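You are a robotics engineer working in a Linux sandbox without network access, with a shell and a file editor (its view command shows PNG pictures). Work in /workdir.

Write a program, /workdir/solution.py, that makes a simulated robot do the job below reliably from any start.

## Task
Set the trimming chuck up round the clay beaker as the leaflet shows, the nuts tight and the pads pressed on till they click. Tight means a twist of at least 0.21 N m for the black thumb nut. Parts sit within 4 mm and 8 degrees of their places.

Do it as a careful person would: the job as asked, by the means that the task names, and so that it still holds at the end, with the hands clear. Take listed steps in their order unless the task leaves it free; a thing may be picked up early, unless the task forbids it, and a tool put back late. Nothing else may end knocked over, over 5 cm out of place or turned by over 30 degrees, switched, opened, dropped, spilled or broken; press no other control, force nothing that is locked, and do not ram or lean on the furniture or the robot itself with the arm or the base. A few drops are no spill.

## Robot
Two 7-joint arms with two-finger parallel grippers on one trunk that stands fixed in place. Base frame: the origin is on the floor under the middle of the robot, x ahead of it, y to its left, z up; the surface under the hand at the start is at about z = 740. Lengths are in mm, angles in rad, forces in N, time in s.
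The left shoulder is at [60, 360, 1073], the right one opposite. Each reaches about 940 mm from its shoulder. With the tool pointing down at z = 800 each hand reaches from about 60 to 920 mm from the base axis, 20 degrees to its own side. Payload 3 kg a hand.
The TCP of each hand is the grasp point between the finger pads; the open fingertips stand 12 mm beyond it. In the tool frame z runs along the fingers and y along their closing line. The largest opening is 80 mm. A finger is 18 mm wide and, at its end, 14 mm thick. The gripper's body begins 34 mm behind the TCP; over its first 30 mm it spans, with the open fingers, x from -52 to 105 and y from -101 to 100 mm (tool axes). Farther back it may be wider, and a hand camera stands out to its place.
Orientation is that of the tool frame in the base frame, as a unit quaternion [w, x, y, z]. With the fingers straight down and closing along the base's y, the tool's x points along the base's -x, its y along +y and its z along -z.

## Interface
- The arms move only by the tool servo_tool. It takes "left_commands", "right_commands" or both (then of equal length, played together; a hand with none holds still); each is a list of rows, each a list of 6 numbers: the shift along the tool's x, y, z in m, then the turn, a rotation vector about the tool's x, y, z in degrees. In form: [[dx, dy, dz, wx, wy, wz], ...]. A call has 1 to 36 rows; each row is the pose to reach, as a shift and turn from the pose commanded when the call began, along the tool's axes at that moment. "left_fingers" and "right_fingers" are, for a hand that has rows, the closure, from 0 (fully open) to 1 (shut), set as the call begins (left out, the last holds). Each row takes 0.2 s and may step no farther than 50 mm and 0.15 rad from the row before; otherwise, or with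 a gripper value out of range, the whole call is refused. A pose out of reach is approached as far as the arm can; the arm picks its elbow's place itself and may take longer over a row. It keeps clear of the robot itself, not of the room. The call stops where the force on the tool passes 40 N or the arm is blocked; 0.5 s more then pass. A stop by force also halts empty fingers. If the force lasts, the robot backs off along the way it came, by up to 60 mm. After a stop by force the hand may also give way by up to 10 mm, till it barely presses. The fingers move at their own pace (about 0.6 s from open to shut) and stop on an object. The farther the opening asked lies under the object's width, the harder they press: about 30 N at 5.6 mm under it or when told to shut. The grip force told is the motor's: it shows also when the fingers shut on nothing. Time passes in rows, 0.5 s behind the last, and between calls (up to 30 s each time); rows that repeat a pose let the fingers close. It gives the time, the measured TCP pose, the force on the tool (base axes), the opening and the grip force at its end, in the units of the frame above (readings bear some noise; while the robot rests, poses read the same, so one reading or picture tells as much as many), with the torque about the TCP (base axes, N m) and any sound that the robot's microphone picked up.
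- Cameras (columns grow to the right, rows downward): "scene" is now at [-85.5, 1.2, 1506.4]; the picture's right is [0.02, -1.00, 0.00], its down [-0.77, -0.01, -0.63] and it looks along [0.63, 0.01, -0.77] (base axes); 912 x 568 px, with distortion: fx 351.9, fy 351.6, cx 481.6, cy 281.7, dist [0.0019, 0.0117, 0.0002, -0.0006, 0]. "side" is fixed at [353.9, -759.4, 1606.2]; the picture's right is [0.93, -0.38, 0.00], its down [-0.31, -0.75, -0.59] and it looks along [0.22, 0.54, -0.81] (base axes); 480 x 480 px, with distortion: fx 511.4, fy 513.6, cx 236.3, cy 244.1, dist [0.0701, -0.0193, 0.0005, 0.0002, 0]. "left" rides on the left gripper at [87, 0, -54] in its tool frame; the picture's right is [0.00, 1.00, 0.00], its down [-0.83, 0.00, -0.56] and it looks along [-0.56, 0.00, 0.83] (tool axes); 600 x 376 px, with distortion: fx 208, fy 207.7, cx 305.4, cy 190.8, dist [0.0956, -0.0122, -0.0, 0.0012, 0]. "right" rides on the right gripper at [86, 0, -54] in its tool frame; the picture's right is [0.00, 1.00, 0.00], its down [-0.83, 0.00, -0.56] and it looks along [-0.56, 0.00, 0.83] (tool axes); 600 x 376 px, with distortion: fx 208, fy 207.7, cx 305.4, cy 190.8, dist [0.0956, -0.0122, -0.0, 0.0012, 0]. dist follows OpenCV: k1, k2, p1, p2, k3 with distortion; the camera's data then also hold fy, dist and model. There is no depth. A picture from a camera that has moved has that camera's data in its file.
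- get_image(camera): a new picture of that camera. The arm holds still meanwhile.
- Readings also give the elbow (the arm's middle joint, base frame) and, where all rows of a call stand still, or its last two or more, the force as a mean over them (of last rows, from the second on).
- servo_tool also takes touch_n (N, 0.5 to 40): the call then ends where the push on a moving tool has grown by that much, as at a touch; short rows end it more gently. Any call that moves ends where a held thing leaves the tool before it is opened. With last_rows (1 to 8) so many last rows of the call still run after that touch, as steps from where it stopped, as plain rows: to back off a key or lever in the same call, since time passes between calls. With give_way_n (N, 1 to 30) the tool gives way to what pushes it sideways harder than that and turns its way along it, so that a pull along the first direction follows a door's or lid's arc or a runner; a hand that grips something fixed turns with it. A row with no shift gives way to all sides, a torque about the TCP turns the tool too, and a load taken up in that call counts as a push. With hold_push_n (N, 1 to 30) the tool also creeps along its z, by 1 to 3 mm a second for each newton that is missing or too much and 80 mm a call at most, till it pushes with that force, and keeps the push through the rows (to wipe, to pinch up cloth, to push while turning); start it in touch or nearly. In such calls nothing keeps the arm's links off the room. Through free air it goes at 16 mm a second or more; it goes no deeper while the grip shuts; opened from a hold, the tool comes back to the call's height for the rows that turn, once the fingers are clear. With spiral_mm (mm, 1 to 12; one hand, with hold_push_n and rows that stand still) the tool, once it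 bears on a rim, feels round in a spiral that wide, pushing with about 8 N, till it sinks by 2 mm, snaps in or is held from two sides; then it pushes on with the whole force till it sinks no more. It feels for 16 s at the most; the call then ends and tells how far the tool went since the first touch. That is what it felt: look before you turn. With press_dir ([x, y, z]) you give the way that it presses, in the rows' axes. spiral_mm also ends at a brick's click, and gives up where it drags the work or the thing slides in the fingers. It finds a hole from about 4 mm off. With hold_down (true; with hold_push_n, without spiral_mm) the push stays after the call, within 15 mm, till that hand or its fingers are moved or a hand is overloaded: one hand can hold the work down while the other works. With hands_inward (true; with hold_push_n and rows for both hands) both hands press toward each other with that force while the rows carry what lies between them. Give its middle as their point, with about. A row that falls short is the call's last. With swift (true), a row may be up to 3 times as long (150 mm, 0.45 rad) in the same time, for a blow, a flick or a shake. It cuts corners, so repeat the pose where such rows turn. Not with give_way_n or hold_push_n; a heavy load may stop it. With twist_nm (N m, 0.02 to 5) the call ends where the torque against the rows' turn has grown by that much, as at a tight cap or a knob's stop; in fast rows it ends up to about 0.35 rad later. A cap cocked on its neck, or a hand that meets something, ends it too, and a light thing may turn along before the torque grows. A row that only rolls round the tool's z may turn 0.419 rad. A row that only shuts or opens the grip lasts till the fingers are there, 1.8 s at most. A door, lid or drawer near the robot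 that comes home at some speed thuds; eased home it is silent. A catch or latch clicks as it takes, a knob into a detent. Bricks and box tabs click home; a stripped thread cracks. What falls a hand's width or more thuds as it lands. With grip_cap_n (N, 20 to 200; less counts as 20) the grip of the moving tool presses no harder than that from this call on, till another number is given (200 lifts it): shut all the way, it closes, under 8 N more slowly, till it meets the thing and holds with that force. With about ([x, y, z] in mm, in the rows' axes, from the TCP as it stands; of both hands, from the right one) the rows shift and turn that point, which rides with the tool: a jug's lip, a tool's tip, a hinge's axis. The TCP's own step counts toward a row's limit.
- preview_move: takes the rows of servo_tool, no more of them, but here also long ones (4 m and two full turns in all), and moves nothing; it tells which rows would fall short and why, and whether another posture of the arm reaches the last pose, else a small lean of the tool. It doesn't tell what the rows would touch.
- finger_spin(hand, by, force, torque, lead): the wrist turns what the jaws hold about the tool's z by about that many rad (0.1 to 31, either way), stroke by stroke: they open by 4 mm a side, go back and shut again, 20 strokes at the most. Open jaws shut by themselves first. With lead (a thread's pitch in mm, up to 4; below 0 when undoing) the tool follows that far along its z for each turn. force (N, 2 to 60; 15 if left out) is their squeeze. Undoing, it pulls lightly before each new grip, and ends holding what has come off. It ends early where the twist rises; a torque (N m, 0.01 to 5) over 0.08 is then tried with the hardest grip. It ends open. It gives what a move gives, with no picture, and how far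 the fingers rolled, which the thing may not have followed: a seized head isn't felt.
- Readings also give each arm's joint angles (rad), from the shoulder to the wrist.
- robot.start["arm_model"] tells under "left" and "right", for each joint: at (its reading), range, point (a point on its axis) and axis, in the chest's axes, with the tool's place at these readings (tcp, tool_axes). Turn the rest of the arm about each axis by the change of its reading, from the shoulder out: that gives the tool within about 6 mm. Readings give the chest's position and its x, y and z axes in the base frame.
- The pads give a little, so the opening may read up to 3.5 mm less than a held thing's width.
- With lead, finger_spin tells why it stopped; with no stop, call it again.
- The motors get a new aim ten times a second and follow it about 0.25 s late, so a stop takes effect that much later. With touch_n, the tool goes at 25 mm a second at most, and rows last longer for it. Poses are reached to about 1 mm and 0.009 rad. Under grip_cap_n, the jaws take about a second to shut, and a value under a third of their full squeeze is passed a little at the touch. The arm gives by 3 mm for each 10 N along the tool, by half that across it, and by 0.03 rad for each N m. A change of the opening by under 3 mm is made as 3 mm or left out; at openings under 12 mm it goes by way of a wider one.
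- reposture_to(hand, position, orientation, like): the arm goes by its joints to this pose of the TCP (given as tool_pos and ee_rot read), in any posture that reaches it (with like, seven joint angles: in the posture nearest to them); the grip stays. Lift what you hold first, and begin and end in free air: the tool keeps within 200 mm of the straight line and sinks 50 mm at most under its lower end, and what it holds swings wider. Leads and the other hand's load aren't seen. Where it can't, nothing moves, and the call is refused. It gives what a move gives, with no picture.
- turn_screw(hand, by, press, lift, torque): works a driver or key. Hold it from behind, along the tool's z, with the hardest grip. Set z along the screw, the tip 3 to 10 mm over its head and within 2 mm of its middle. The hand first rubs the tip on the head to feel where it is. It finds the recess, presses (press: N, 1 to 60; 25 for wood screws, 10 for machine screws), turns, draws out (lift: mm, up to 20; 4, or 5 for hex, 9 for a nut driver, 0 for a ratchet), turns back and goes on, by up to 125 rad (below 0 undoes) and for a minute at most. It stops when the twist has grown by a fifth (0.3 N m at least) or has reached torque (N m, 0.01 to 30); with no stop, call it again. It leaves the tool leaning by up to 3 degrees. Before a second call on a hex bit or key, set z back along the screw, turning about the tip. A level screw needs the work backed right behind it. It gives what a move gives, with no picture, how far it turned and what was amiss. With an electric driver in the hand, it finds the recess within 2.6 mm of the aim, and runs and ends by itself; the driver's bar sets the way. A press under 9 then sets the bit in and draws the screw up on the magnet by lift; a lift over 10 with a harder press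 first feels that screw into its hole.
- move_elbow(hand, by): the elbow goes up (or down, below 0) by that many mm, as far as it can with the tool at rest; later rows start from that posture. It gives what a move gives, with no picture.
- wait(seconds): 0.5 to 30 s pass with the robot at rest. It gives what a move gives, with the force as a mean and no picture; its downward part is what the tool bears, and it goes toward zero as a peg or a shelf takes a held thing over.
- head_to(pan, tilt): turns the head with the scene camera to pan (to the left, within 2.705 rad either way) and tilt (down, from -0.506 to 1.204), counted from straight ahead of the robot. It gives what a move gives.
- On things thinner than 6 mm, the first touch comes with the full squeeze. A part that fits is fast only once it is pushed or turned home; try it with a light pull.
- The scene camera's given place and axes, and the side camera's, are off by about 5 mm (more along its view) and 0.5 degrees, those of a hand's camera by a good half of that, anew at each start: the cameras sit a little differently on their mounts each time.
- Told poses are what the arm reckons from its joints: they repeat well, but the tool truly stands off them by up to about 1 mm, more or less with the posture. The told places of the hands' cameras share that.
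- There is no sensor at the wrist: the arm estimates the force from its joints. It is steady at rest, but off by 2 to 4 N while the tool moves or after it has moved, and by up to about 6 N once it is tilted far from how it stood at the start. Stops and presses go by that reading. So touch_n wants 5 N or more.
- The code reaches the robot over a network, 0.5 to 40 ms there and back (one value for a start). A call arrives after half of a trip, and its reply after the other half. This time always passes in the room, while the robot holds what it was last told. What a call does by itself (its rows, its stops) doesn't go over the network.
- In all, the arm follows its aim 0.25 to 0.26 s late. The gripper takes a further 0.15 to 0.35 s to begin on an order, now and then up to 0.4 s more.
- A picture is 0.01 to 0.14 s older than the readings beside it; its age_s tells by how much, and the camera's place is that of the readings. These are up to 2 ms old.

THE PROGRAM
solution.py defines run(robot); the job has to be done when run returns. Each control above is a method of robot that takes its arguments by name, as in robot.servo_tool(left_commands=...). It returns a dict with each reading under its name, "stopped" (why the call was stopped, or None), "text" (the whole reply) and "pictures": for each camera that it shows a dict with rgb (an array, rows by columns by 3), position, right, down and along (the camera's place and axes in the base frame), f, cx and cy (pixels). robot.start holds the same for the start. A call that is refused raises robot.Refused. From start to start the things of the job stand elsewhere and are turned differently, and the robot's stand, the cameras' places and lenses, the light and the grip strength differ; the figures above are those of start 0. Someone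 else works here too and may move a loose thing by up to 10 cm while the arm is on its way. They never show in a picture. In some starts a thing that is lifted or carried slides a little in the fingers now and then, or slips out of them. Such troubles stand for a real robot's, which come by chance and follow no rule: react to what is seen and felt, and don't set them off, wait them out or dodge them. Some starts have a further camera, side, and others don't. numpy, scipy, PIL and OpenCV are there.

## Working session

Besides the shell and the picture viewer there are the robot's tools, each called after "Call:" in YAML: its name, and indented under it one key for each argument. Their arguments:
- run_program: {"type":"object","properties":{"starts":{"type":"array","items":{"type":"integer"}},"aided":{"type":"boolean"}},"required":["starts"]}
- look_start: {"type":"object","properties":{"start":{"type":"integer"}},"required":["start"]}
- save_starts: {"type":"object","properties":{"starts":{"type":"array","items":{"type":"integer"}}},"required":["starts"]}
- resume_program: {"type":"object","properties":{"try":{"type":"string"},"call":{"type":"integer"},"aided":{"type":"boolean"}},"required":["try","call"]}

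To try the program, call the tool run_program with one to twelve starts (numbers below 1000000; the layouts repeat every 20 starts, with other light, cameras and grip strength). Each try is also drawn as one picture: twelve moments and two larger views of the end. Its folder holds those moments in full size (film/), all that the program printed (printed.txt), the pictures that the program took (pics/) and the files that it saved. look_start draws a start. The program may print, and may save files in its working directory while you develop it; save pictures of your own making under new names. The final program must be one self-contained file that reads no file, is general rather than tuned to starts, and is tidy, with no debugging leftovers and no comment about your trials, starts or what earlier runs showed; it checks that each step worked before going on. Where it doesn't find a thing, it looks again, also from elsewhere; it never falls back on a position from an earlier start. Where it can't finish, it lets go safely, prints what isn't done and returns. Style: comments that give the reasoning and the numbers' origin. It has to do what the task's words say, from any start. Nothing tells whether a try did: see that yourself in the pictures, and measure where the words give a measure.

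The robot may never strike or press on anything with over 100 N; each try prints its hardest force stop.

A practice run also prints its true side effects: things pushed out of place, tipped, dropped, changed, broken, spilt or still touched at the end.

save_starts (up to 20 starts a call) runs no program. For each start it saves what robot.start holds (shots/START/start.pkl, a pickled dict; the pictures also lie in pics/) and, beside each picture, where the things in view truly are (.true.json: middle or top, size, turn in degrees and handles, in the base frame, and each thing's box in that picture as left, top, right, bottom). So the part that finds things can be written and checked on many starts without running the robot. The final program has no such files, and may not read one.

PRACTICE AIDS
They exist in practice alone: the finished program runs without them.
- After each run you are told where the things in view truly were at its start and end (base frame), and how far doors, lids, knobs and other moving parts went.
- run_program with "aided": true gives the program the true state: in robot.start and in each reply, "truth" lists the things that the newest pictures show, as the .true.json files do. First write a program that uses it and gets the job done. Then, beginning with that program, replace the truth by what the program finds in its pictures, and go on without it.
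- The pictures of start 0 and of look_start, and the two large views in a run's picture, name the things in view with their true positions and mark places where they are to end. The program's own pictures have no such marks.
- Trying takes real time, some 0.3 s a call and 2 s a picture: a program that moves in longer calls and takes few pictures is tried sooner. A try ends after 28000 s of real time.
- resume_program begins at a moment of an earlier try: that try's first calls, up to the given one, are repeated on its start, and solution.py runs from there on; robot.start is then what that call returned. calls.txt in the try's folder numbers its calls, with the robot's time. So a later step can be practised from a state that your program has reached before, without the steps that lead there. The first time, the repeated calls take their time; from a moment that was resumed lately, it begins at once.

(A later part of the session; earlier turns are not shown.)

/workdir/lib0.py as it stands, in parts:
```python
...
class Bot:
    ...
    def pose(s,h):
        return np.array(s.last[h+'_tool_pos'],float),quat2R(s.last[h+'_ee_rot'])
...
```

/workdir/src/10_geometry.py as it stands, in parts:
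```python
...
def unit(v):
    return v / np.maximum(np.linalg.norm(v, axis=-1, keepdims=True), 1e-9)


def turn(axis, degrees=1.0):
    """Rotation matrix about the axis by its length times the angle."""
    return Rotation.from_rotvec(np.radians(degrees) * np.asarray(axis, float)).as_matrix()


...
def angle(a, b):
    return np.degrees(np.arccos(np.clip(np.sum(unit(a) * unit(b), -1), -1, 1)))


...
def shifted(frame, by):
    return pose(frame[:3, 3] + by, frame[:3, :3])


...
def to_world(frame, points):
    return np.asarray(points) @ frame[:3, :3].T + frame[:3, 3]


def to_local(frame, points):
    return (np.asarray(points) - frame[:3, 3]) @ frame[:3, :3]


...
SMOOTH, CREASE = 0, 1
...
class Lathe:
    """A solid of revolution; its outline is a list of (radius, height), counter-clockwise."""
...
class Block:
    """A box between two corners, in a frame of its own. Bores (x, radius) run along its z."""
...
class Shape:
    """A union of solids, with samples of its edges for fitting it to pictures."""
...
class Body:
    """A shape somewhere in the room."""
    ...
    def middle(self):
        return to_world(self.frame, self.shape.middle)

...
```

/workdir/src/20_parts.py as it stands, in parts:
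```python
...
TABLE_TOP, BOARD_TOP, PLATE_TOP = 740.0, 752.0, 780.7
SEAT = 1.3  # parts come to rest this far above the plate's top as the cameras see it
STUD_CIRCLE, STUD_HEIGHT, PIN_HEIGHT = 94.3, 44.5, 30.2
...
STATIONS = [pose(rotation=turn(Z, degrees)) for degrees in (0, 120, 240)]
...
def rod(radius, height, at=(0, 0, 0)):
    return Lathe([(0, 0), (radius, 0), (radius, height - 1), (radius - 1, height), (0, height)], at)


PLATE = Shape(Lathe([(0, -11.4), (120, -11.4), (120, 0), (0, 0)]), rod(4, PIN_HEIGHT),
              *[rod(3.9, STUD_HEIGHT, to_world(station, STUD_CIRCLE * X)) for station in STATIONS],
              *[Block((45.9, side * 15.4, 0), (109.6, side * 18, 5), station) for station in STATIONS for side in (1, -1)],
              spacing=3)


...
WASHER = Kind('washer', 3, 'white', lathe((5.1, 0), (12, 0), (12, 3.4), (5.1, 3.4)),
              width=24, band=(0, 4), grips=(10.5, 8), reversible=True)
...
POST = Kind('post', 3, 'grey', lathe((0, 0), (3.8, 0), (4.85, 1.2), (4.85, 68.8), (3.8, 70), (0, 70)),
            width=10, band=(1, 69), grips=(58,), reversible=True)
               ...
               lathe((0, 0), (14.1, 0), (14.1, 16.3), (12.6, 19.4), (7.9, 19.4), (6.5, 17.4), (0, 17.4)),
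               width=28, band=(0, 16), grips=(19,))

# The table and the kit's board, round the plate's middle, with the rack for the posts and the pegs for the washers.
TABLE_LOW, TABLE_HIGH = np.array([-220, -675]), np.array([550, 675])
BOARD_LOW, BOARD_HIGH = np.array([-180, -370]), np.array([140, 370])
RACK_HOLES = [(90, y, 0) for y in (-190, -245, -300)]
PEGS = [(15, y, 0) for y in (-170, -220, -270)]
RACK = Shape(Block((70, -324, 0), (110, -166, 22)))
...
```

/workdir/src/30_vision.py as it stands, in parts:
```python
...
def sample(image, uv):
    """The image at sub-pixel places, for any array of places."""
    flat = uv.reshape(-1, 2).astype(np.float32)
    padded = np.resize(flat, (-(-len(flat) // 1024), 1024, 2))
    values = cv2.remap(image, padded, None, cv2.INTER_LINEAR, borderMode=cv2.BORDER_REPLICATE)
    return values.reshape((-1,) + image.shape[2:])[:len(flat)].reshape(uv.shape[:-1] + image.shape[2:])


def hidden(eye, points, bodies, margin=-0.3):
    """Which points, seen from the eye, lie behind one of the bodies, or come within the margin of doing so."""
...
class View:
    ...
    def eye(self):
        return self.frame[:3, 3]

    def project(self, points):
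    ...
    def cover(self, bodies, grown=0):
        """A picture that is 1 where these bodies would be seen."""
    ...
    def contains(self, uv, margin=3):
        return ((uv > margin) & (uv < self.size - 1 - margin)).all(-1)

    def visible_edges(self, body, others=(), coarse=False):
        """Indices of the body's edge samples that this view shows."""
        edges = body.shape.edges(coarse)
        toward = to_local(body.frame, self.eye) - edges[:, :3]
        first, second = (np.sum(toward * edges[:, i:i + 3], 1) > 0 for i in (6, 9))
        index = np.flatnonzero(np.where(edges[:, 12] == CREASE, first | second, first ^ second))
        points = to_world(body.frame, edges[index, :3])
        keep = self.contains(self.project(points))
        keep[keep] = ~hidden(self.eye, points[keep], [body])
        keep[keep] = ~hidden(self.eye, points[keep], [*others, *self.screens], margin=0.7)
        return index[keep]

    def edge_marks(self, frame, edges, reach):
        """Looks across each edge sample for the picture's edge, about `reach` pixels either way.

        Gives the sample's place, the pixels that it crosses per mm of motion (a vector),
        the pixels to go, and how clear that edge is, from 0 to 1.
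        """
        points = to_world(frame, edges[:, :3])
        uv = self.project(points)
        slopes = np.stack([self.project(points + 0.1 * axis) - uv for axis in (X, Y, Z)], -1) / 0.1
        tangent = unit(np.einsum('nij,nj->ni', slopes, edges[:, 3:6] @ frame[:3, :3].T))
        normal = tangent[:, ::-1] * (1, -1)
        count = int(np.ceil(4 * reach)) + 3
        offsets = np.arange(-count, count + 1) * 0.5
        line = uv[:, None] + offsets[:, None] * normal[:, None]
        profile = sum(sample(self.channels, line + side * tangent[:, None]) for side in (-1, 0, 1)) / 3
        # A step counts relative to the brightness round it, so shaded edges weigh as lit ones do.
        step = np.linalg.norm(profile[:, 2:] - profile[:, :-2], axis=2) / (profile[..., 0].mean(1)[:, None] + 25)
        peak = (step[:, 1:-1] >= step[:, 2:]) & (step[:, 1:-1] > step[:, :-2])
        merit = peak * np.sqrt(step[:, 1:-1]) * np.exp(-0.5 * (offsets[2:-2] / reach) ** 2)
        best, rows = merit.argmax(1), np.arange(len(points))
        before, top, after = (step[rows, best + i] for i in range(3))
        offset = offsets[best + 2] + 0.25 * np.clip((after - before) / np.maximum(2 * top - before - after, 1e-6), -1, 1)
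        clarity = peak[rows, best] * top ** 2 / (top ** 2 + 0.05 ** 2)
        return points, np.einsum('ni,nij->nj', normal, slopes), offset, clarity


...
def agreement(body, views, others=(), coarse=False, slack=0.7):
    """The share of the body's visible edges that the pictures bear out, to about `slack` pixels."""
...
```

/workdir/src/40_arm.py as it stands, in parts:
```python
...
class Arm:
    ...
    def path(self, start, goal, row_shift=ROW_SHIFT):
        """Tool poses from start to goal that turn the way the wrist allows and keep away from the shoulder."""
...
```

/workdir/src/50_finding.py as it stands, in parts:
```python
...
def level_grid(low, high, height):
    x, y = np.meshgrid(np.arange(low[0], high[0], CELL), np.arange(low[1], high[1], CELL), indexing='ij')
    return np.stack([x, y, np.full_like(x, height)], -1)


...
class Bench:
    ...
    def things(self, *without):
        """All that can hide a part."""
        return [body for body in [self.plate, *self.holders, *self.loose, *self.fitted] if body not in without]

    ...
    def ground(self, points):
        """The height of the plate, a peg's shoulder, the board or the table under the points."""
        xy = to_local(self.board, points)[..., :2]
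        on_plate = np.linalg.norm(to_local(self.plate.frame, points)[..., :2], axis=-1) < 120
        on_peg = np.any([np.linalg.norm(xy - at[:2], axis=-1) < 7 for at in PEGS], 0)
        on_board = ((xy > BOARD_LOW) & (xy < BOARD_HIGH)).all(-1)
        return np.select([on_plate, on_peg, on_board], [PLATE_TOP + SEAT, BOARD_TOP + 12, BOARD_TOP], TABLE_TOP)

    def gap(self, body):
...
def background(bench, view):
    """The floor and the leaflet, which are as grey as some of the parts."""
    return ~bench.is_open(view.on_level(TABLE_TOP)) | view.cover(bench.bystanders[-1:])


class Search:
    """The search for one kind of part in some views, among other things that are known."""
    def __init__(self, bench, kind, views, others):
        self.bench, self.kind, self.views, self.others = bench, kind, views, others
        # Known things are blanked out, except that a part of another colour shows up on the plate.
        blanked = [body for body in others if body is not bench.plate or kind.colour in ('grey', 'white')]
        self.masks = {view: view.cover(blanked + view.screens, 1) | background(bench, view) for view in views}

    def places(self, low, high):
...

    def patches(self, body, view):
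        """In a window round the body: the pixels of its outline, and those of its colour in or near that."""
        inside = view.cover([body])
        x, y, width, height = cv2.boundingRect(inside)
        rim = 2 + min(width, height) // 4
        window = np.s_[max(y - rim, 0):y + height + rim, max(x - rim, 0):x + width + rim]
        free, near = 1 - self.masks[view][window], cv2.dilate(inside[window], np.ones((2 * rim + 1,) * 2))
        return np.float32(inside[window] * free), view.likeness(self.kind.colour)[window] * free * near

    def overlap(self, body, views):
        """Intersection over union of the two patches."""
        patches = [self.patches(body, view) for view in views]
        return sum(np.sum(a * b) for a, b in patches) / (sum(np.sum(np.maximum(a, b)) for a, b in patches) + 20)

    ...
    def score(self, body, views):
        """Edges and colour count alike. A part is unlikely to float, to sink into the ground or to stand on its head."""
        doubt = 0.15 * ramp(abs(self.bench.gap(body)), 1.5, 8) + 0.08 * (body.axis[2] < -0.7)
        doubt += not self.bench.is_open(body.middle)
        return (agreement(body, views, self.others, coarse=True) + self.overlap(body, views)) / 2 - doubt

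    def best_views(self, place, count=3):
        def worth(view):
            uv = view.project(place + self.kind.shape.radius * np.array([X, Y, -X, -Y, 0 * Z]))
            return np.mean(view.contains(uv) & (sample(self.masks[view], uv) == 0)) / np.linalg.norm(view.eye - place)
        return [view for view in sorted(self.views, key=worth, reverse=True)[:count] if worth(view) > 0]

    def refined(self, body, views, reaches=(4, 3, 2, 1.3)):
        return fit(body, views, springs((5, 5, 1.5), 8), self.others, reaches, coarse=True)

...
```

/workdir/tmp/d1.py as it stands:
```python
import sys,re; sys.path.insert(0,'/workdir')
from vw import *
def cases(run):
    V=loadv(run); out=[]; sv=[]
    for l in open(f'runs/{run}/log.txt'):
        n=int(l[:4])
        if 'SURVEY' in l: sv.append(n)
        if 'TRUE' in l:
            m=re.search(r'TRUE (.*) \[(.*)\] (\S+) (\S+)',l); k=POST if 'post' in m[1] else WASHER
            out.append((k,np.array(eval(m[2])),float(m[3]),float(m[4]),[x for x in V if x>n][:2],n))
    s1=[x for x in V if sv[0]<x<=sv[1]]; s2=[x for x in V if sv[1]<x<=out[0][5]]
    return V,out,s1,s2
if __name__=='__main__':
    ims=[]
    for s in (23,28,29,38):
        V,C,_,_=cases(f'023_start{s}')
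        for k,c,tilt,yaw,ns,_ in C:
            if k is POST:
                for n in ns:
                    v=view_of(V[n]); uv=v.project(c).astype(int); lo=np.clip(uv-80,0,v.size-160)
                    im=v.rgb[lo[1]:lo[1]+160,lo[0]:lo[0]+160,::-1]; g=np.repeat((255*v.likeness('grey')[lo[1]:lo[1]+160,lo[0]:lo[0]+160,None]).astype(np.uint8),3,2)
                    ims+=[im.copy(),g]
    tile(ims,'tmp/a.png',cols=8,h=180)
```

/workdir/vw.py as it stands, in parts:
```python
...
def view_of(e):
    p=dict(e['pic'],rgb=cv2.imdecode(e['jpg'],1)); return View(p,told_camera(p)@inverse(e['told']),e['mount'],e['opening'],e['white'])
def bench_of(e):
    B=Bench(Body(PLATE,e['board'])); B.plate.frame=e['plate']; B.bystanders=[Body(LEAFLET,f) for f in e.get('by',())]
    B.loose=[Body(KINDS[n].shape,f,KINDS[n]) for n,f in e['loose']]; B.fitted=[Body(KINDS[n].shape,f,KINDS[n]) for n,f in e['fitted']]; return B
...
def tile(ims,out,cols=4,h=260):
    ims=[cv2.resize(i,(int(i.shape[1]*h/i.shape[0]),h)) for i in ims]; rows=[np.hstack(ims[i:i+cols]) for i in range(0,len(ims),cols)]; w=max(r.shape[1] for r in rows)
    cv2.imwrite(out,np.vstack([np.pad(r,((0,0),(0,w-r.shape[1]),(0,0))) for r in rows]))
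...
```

View /workdir/tmp/a.png

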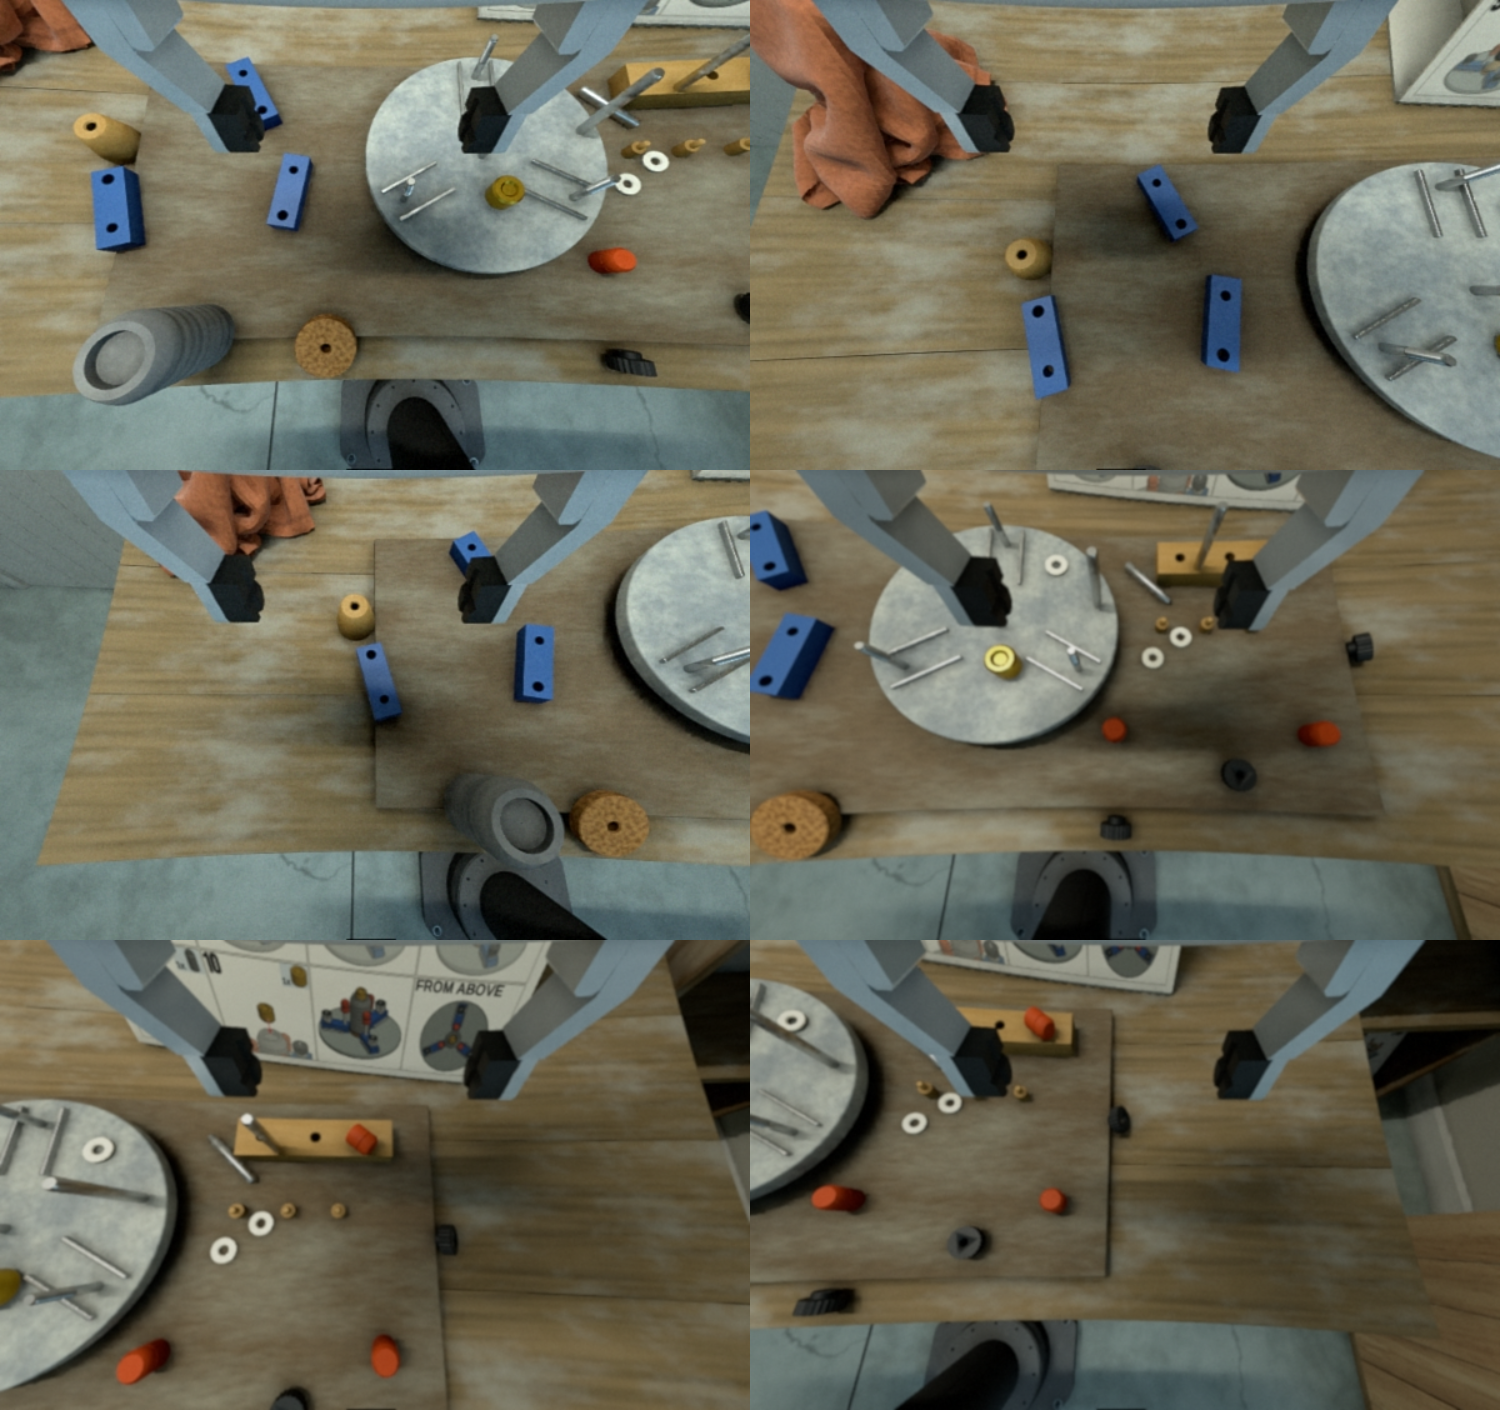

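```bash
cd /workdir && export OMP_NUM_THREADS=1 OPENBLAS_NUM_THREADS=1 && rm -rf keep/src6 && cp -r src keep/src6 && python - <<'EOF'
import re
def sub(f,a,b):
    s=open(f).read(); assert s.count(a)==1,(f,a,s.count(a)); open(f,'w').write(s.replace(a,b))
sub('src/20_parts.py','''PLATE = Shape(Lathe([(0, -11.4), (120, -11.4), (120, 0), (0, 0)]), rod(4, PIN_HEIGHT),
              *[rod(3.9, STUD_HEIGHT, to_world(station, STUD_CIRCLE * X)) for station in STATIONS],
              *[Block((45.9, side * 15.4, 0), (109.6, side * 18, 5), station) for station in STATIONS for side in (1, -1)],
              spacing=3)
''','''PINS = [rod(4, PIN_HEIGHT)] + [rod(3.9, STUD_HEIGHT, to_world(station, STUD_CIRCLE * X)) for station in STATIONS]
RAILS = [Block((45.9, side * 15.4, 0), (109.6, side * 18, 5), station) for station in STATIONS for side in (1, -1)]
PINS_AND_RAILS = Shape(*PINS, *RAILS)
PLATE = Shape(Lathe([(0, -11.4), (120, -11.4), (120, 0), (0, 0)]), *PINS, *RAILS, spacing=3)
''')
sub('src/20_parts.py','''               width=28, band=(0, 16), grips=(19,))
''','''               width=28, band=(0, 16), grips=(19,))
STEEL = POST, WASHER
''')
f='src/50_finding.py'
sub(f,'''        # Known things are blanked out, except that a part of another colour shows up on the plate.
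        blanked = [body for body in others if body is not bench.plate or kind.colour in ('grey', 'white')]
        self.masks = {view: view.cover(blanked + view.screens, 1) | background(bench, view) for view in views}
''','''        # Known things are blanked out. On the bare plate any part's outline shows, but not every part's colour.
        known = [Body(PINS_AND_RAILS, body.frame) if body is bench.plate else body for body in others]
        alike = [bench.plate] if kind.colour in ('grey', 'white') else []
        self.outline_masks = {view: view.cover(known + view.screens, 1) | background(bench, view) for view in views}
        self.masks = {view: mask | view.cover(alike, 1) for view, mask in self.outline_masks.items()}

    def mirrors(self, middle):
        """Whether the part's colour tells nothing here: steel looks like the plate, and a standing post mirrors the wood."""
        return (self.kind in STEEL) & (middle[..., 2] > BOARD_TOP + 18)
''')
sub(f,'''    def patches(self, body, view):''','''    def outlines(self):
        """Steel parts on or near the plate, the rack and the pegs, by their outline alone; the clearest first."""
        shape, found = self.kind.shape, []
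        rotations = [np.eye(3)] + [turn(Z, yaw) @ turn(Y, 90) for yaw in range(0, 180, 9) if self.kind is POST]
        for x, y, rotation in itertools.product(range(-180, 180, 60), range(-420, 180, 60), rotations):
            # Within such a tile the part is seen from about one side, so the same edges make its outline.
            middles = to_world(self.bench.board, level_grid((x, y), (x + 60, y + 60), 0).reshape(-1, 3))
            middles[:, 2] = self.bench.ground(middles) + np.abs(rotation[2]) @ (shape.high - shape.middle)
            if len(middles := middles[self.mirrors(middles)]):
                body = Body(shape, pose(middles.mean(0) - rotation @ shape.middle, rotation))
                shifts = middles - body.middle
                clarity = np.hstack([view.edge_clarity(body, shifts, mask) for view, mask in self.outline_masks.items()])
                merit = np.nansum(clarity, 1) / (np.isfinite(clarity).sum(1) + 30)
                found.append((merit.max(), Body(shape, shifted(body.frame, shifts[merit.argmax()]), self.kind)))
        return [body for _, body in sorted(found, key=lambda pair: -pair[0])]

    def patches(self, body, view):''')
sub(f,'''        return (agreement(body, views, self.others, coarse=True) + self.overlap(body, views)) / 2 - doubt

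    def best_views(self, place, count=3):
        def worth(view):
            uv = view.project(place + self.kind.shape.radius * np.array([X, Y, -X, -Y, 0 * Z]))
            return np.mean(view.contains(uv) & (sample(self.masks[view], uv) == 0)) / np.linalg.norm(view.eye - place)
''','''        edges, colour = agreement(body, views, self.others, coarse=True), self.overlap(body, views)
        return (edges + max(colour, edges * self.mirrors(body.middle))) / 2 - doubt

    def best_views(self, place, count=3):
        masks = self.outline_masks if self.mirrors(place) else self.masks

        def worth(view):
            uv = view.project(place + self.kind.shape.radius * np.array([X, Y, -X, -Y, 0 * Z]))
            return np.mean(view.contains(uv) & (sample(masks[view], uv) == 0)) / np.linalg.norm(view.eye - place)
''')
sub('src/30_vision.py','''    def edge_marks(self, frame, edges, reach):''','''    def edge_clarity(self, body, shifts, mask):
        """How clear a step lies under each of the body's edge samples, for each shift of it; NaN where none can be seen."""
        edges = body.shape.edges(True)[self.facing_edges(body, True)]
        points, ahead = to_world(body.frame, edges[:, :3]), to_world(body.frame, edges[:, :3] + edges[:, 3:6])
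        normal = unit(self.project(ahead) - self.project(points))[:, ::-1] * (1, -1)
        uv = self.project(points + shifts[:, None])
        first, second = (sample(self.channels, uv + side * normal) for side in (1.2, -1.2))
        step = np.linalg.norm(first - second, axis=-1) / ((first[..., 0] + second[..., 0]) / 2 + 25)
        return np.where(self.contains(uv) & (sample(mask, uv) == 0), step ** 2 / (step ** 2 + 0.1 ** 2), np.nan)

    def edge_marks(self, frame, edges, reach):''')
sub('src/30_vision.py','''    def visible_edges(self, body, others=(), coarse=False):
        """Indices of the body's edge samples that this view shows."""
        edges = body.shape.edges(coarse)
        toward = to_local(body.frame, self.eye) - edges[:, :3]
        first, second = (np.sum(toward * edges[:, i:i + 3], 1) > 0 for i in (6, 9))
        index = np.flatnonzero(np.where(edges[:, 12] == CREASE, first | second, first ^ second))
        points = to_world(body.frame, edges[index, :3])
        keep = self.contains(self.project(points))
        keep[keep] = ~hidden(self.eye, points[keep], [body])
''','''    def facing_edges(self, body, coarse):
        """Indices of the edge samples that the body shows to this camera."""
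        edges = body.shape.edges(coarse)
        toward = to_local(body.frame, self.eye) - edges[:, :3]
        first, second = (np.sum(toward * edges[:, i:i + 3], 1) > 0 for i in (6, 9))
        index = np.flatnonzero(np.where(edges[:, 12] == CREASE, first | second, first ^ second))
        return index[~hidden(self.eye, to_world(body.frame, edges[index, :3]), [body])]

    def visible_edges(self, body, others=(), coarse=False):
        """Those of them that are in the picture and that nothing hides."""
        index = self.facing_edges(body, coarse)
        points = to_world(body.frame, body.shape.edges(coarse)[index, :3])
        keep = self.contains(self.project(points))
''')
sub(f,'''        """The height of the plate, a peg's shoulder, the board or the table under the points."""
''','''        """The height of the plate, a peg's shoulder, the rack, the board or the table under the points."""
''')
sub(f,'''        on_peg = np.any([np.linalg.norm(xy - at[:2], axis=-1) < 7 for at in PEGS], 0)
        on_board = ((xy > BOARD_LOW) & (xy < BOARD_HIGH)).all(-1)
        return np.select([on_plate, on_peg, on_board], [PLATE_TOP + SEAT, BOARD_TOP + 12, BOARD_TOP], TABLE_TOP)
''','''        on_peg, in_hole = (np.any([np.linalg.norm(xy - at[:2], axis=-1) < radius for at in centres], 0)
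                           for centres, radius in ((PEGS, 7), (RACK_HOLES, 9)))
        # The rack is taken a little smaller, lest a part that stands against it seem to sink into it.
        on_rack = ((xy > RACK.low[:2] + 6) & (xy < RACK.high[:2] - 6)).all(-1) & ~in_hole
        on_board = ((xy > BOARD_LOW) & (xy < BOARD_HIGH)).all(-1)
        return np.select([on_plate, on_peg, on_rack, on_board],
                         [PLATE_TOP + SEAT, BOARD_TOP + 12, BOARD_TOP + RACK.high[2], BOARD_TOP], TABLE_TOP)
''')
EOF
cat > tmp/d4.py <<'EOF'
import sys; sys.path.insert(0,'/workdir/tmp')
from d1 import *
for s in (23,28,29,38):
    V,C,s1,s2=cases(f'023_start{s}')
    for ss in (s1,s2):
        B=bench_of(V[ss[0]]); S1=[view_of(V[n]) for n in ss]
        for k in STEEL:
            t=time.time(); S=Search(B,k,S1,B.things()); L=S.outlines(); t=time.time()-t
            T=[c[1] for c in C if c[0] is k]; out=[]
            for b in L[:7]:
                vs=S.best_views(b.middle); r=S.refined(b,vs); d=min(np.linalg.norm(r.middle-c) for c in T)
                out.append(f"{'T' if d<4 else 'f'}{S.score(r,vs):.2f}"+('' if d<4 else f"{to_local(B.board,r.middle).round(0)}t{angle(r.axis,Z):.0f}"))
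            print(s,k.name,f'{t:.1f}s',sum(c[2]>770 for c in T),*out)
EOF
time python tmp/d4.py
```

```text
23 post 7.6s 2 T0.61 T0.71 f0.31[  29. -307.   36.]t2 f0.32[  30. -297.   34.]t8 f0.26[-64.  33.  34.]t86 f0.27[-63.  27.  35.]t87 f0.25[-76.  32.  34.]t88
23 washer 0.2s 1 T0.58 f0.35[-64.  20.  32.]t3 T0.58 f0.27[-73.  60.  33.]t7 f0.18[ 76. -83.  31.]t1 f0.24[ 56. -72.  32.]t6 f0.22[ 59. -63.  32.]t1
23 post 5.1s 2 f0.26[-67.  57.  65.]t1 f0.28[  36. -301.   35.]t4 f0.39[-59.  26.  65.]t2 f0.25[-59.  25.  35.]t91 f0.26[  44. -287.   34.]t2 f0.26[-67.  37.  34.]t92 f0.30[-72.  35.  34.]t92
23 washer 0.2s 1 T0.54 T0.54 f0.33[-63.  20.  33.]t2 f0.24[-75.  60.  31.]t5 f0.22[ 67. -84.  32.]t1 f0.22[-61.  60.  31.]t3 f0.20[111.   3.  32.]t3
28 post 7.6s 3 T0.58 T0.58 f0.28[ 34. -96.  33.]t87 f0.26[  31. -101.   35.]t90 f0.30[  29. -102.   34.]t90 f0.26[ 38. -91.  33.]t91 f0.26[ 36. -91.  33.]t85
28 washer 0.2s 0 f0.32[ 15. -86.  31.]t3 f0.26[  60. -102.   32.]t8 f0.28[-93.  54.  30.]t3 f0.31[-89.  68.  32.]t7 f0.16[-92. -73.  32.]t1 f0.14[-106.  -57.   31.]t5 f0.19[104. -17.  32.]t4
28 post 7.7s 3 T0.59 f0.33[  59. -102.   34.]t89 f0.28[  59. -100.   34.]t87 f0.28[ 35. -99.  36.]t92 f0.28[ 36. -93.  35.]t89 f0.29[ 58. -99.  35.]t88 f0.24[ 60. -98.  35.]t90
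28 washer 0.2s 0 f0.40[ 16. -84.  31.]t3 f0.28[-93.  54.  32.]t3 f0.22[-96.  63.  32.]t2 f0.22[ 57. -97.  33.]t3 f0.16[-89. -76.  32.]t1 f0.14[ -42. -112.   31.]t4 f0.21[106.   1.  32.]t2
29 post 7.5s 2 T0.68 f0.28[  63. -176.   35.]t6 f0.24[  60. -183.   35.]t0 f0.07[-108.  -61.   35.]t4 f0.24[-113. -133.   36.]t2 f0.25[  57. -183.   35.]t5 f0.22[ 73. -95.  33.]t89
29 washer 0.2s 1 T0.60 f0.22[-43. -13.  30.]t5 f0.23[  24. -108.   33.]t9 f0.24[ 70. -62.  32.]t9 f0.16[-66. -92.  31.]t4 f0.31[-38.  -4.  31.]t7 f0.17[ -45. -109.   31.]t1
29 post 7.7s 2 T0.62 T0.62 f0.18[-101.  -74.   36.]t7 f0.33[  98. -331.   35.]t2 f0.12[ 120. -374.   23.]t0 f0.25[-36.  -7.  65.]t3 f0.13[ 122. -374.   23.]t2
29 washer 0.2s 1 T0.64 f0.27[-42. -13.  30.]t2 f0.27[-44.  -0.  32.]t9 f0.18[  30. -106.   31.]t2 f0.16[-66. -92.  32.]t2 f0.22[  80. -176.   25.]t3 f0.14[ -43. -112.   31.]t1
38 post 7.6s 2 T0.66 T0.64 f0.29[  60. -235.   35.]t6 f0.27[  59. -240.   35.]t2 f0.26[  58. -243.   35.]t1 f0.24[-81. -26.  33.]t87 f0.28[-86. -16.  34.]t90
38 washer 0.2s 0 f0.40[-51. -27.  32.]t6 f0.42[-78. -22.  32.]t7 f0.19[  0. -81.  32.]t3 f0.20[ -39. -111.   31.]t1 f0.19[-68. -89.  31.]t1 f0.19[ 59. -98.  31.]t3 f0.21[-69.  92.  32.]t2
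38 post 7.6s 2 f0.33[  64. -259.   35.]t1 f0.24[  71. -238.   35.]t3 T0.63 T0.59 f0.18[ 120. -373.   23.]t4 f0.36[  59. -248.   34.]t5 f0.19[  79. -241.   26.]t80
38 washer 0.2s 0 f0.40[-78. -23.  31.]t6 f0.39[-50. -27.  30.]t6 f0.22[  64. -103.   31.]t6 f0.19[  55. -106.   33.]t2 f0.18[ -38. -114.   32.]t1 f0.17[-80.   0.  32.]t3 f0.16[-36. 112.  31.]t4
real	1m5.998s
user	1m5.646s
sys	0m0.306s
```

```bash
cd /workdir && export OMP_NUM_THREADS=1 OPENBLAS_NUM_THREADS=1 && cat > tmp/d4.py <<'EOF'
import sys; sys.path.insert(0,'/workdir/tmp')
from d1 import *
for s in (23,28,29,38):
    V,C,s1,s2=cases(f'023_start{s}')
    for ss in (s1,s2):
        B=bench_of(V[ss[0]]); S1=[view_of(V[n]) for n in ss]
        for k in (POST,):
            S=Search(B,k,S1,B.things()); L=S.outlines(); t=time.time()
            T=[c[1] for c in C if c[0] is k]; out=[]; fs=[]
            for i,b in enumerate(L[:60]):
                vs=S.best_views(b.middle); r=S.refined(b,vs); ds=[np.linalg.norm(r.middle-c) for c in T]
                if min(ds)<5: out.append(f"#{i} T{np.argmin(ds)} {S.score(r,vs):.2f}")
                else: fs.append((round(S.score(r,vs),2),i,len(vs),str(to_local(B.board,r.middle).round(0)),round(angle(r.axis,Z))))
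            print(s,k.name,f'{time.time()-t:.1f}s',[i for i,c in enumerate(T) if c[2]>770],*out,'|',*[' '.join(map(str,f)) for f in sorted(fs)[::-1][:2]])
EOF
time python tmp/d4.py
```

```text
23 post 2.6s [0, 1] #0 T1 0.61 #1 T0 0.71 #11 T1 0.61 | 0.46 36 3 [ 62. -59.  64.] 1 0.37 46 3 [ 67. -37.  34.] 91
23 post 2.5s [0, 1] #39 T1 0.53 | 0.39 2 3 [-59.  26.  65.] 2 0.32 24 3 [-58.  55.  36.] 88
28 post 2.7s [0, 1, 2] #0 T1 0.58 #1 T0 0.58 #9 T1 0.58 #27 T2 0.63 | 0.33 43 3 [ 69. -60.  35.] 89 0.33 21 3 [ 61. -83.  35.] 89
28 post 2.4s [0, 1, 2] #0 T0 0.59 | 0.44 36 3 [ 66. -96.  65.] 2 0.33 1 3 [  59. -102.   34.] 89
29 post 2.6s [0, 1] #0 T0 0.68 | 0.43 13 1 [ 103. -290.   27.] 90 0.35 56 3 [-61. -66.  35.] 90
29 post 2.0s [0, 1] #0 T1 0.62 #1 T0 0.62 | 0.36 30 3 [ 68. -45.  65.] 4 0.33 3 3 [  98. -331.   35.] 2
38 post 2.4s [0, 1] #0 T1 0.66 #1 T0 0.64 | 0.39 19 3 [ -9. -83.  66.] 1 0.36 56 3 [  2. -50.  35.] 89
38 post 1.9s [0, 1] #2 T1 0.63 #3 T0 0.59 | 0.42 12 2 [ -5. -89.  66.] 1 0.37 9 3 [ 84. -82.  35.] 86
real	1m11.705s
user	1m11.351s
sys	0m0.336s
```

```bash
cd /workdir && export OMP_NUM_THREADS=1 OPENBLAS_NUM_THREADS=1 && cat > tmp/d5.py <<'EOF'
import sys; sys.path.insert(0,'/workdir/tmp')
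from d1 import *
ims=[]
for s,which in ((23,1),(28,1),(29,0)):
    V,C,s1,s2=cases(f'023_start{s}'); ss=(s1,s2)[which]
    B=bench_of(V[ss[0]]); S1=[view_of(V[n]) for n in ss]; S=Search(B,POST,S1,B.things())
    for k,c,tilt,*_ in C:
        if k is POST and c[2]>770:
            b=Body(k.shape,pose(c-k.shape.middle)); sh=np.array([(x,y,0) for x in (-1.5,0,1.5) for y in (-1.5,0,1.5)])
            cl=[v.edge_clarity(b,sh,S.outline_masks[v]) for v in S1]; a=np.hstack(cl)
            print(s,to_local(B.board,c).round(0),(np.nansum(a,1)/(np.isfinite(a).sum(1)+30)).round(2),[(int(np.isfinite(x[4]).sum()),round(float(np.nansum(x[4])/max(np.isfinite(x[4]).sum(),1)),2)) for x in cl])
    if s==28: tile([v.rgb[::-1,::-1,::-1] for v in S1],'tmp/a.png',cols=3,h=300)
EOF
time python tmp/d5.py
```

```text
23 [ 62. -80.  65.] [0.32 0.38 0.41 0.35 0.44 0.4  0.34 0.38 0.31] [(10, 0.79), (0, 0.0), (76, 0.56), (0, 0.0)]
23 [ 53. -62.  65.] [0.41 0.43 0.39 0.4  0.48 0.38 0.36 0.34 0.31] [(28, 0.66), (0, 0.0), (56, 0.65), (0, 0.0)]
28 [  78. -144.   35.] [0.54 0.55 0.48 0.59 0.63 0.58 0.51 0.58 0.57] [(76, 0.75), (72, 0.79), (44, 0.66), (35, 0.53), (0, 0.0), (0, 0.0)]
28 [ 59. -90.  65.] [0.45 0.44 0.38 0.43 0.41 0.39 0.36 0.36 0.33] [(8, 0.79), (17, 0.75), (0, 0.0), (38, 0.51), (0, 0.0), (0, 0.0)]
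28 [  89. -301.   35.] [0.   0.03 0.   0.   0.   0.   0.   0.03 0.  ] [(0, 0.0), (0, 0.0), (0, 0.0), (1, 0.02), (0, 0.0), (0, 0.0)]
29 [ 25. -99.  65.] [0.65 0.65 0.5  0.7  0.71 0.6  0.57 0.62 0.55] [(33, 0.73), (0, 0.0), (0, 0.0), (76, 0.79), (73, 0.8), (45, 0.87)]
29 [  77. -208.   57.] [0.25 0.28 0.3  0.34 0.37 0.34 0.38 0.41 0.31] [(9, 0.6), (0, 0.0), (0, 0.0), (16, 0.73), (6, 0.95), (0, 0.0)]
real	0m1.353s
user	0m1.232s
sys	0m0.113s
```

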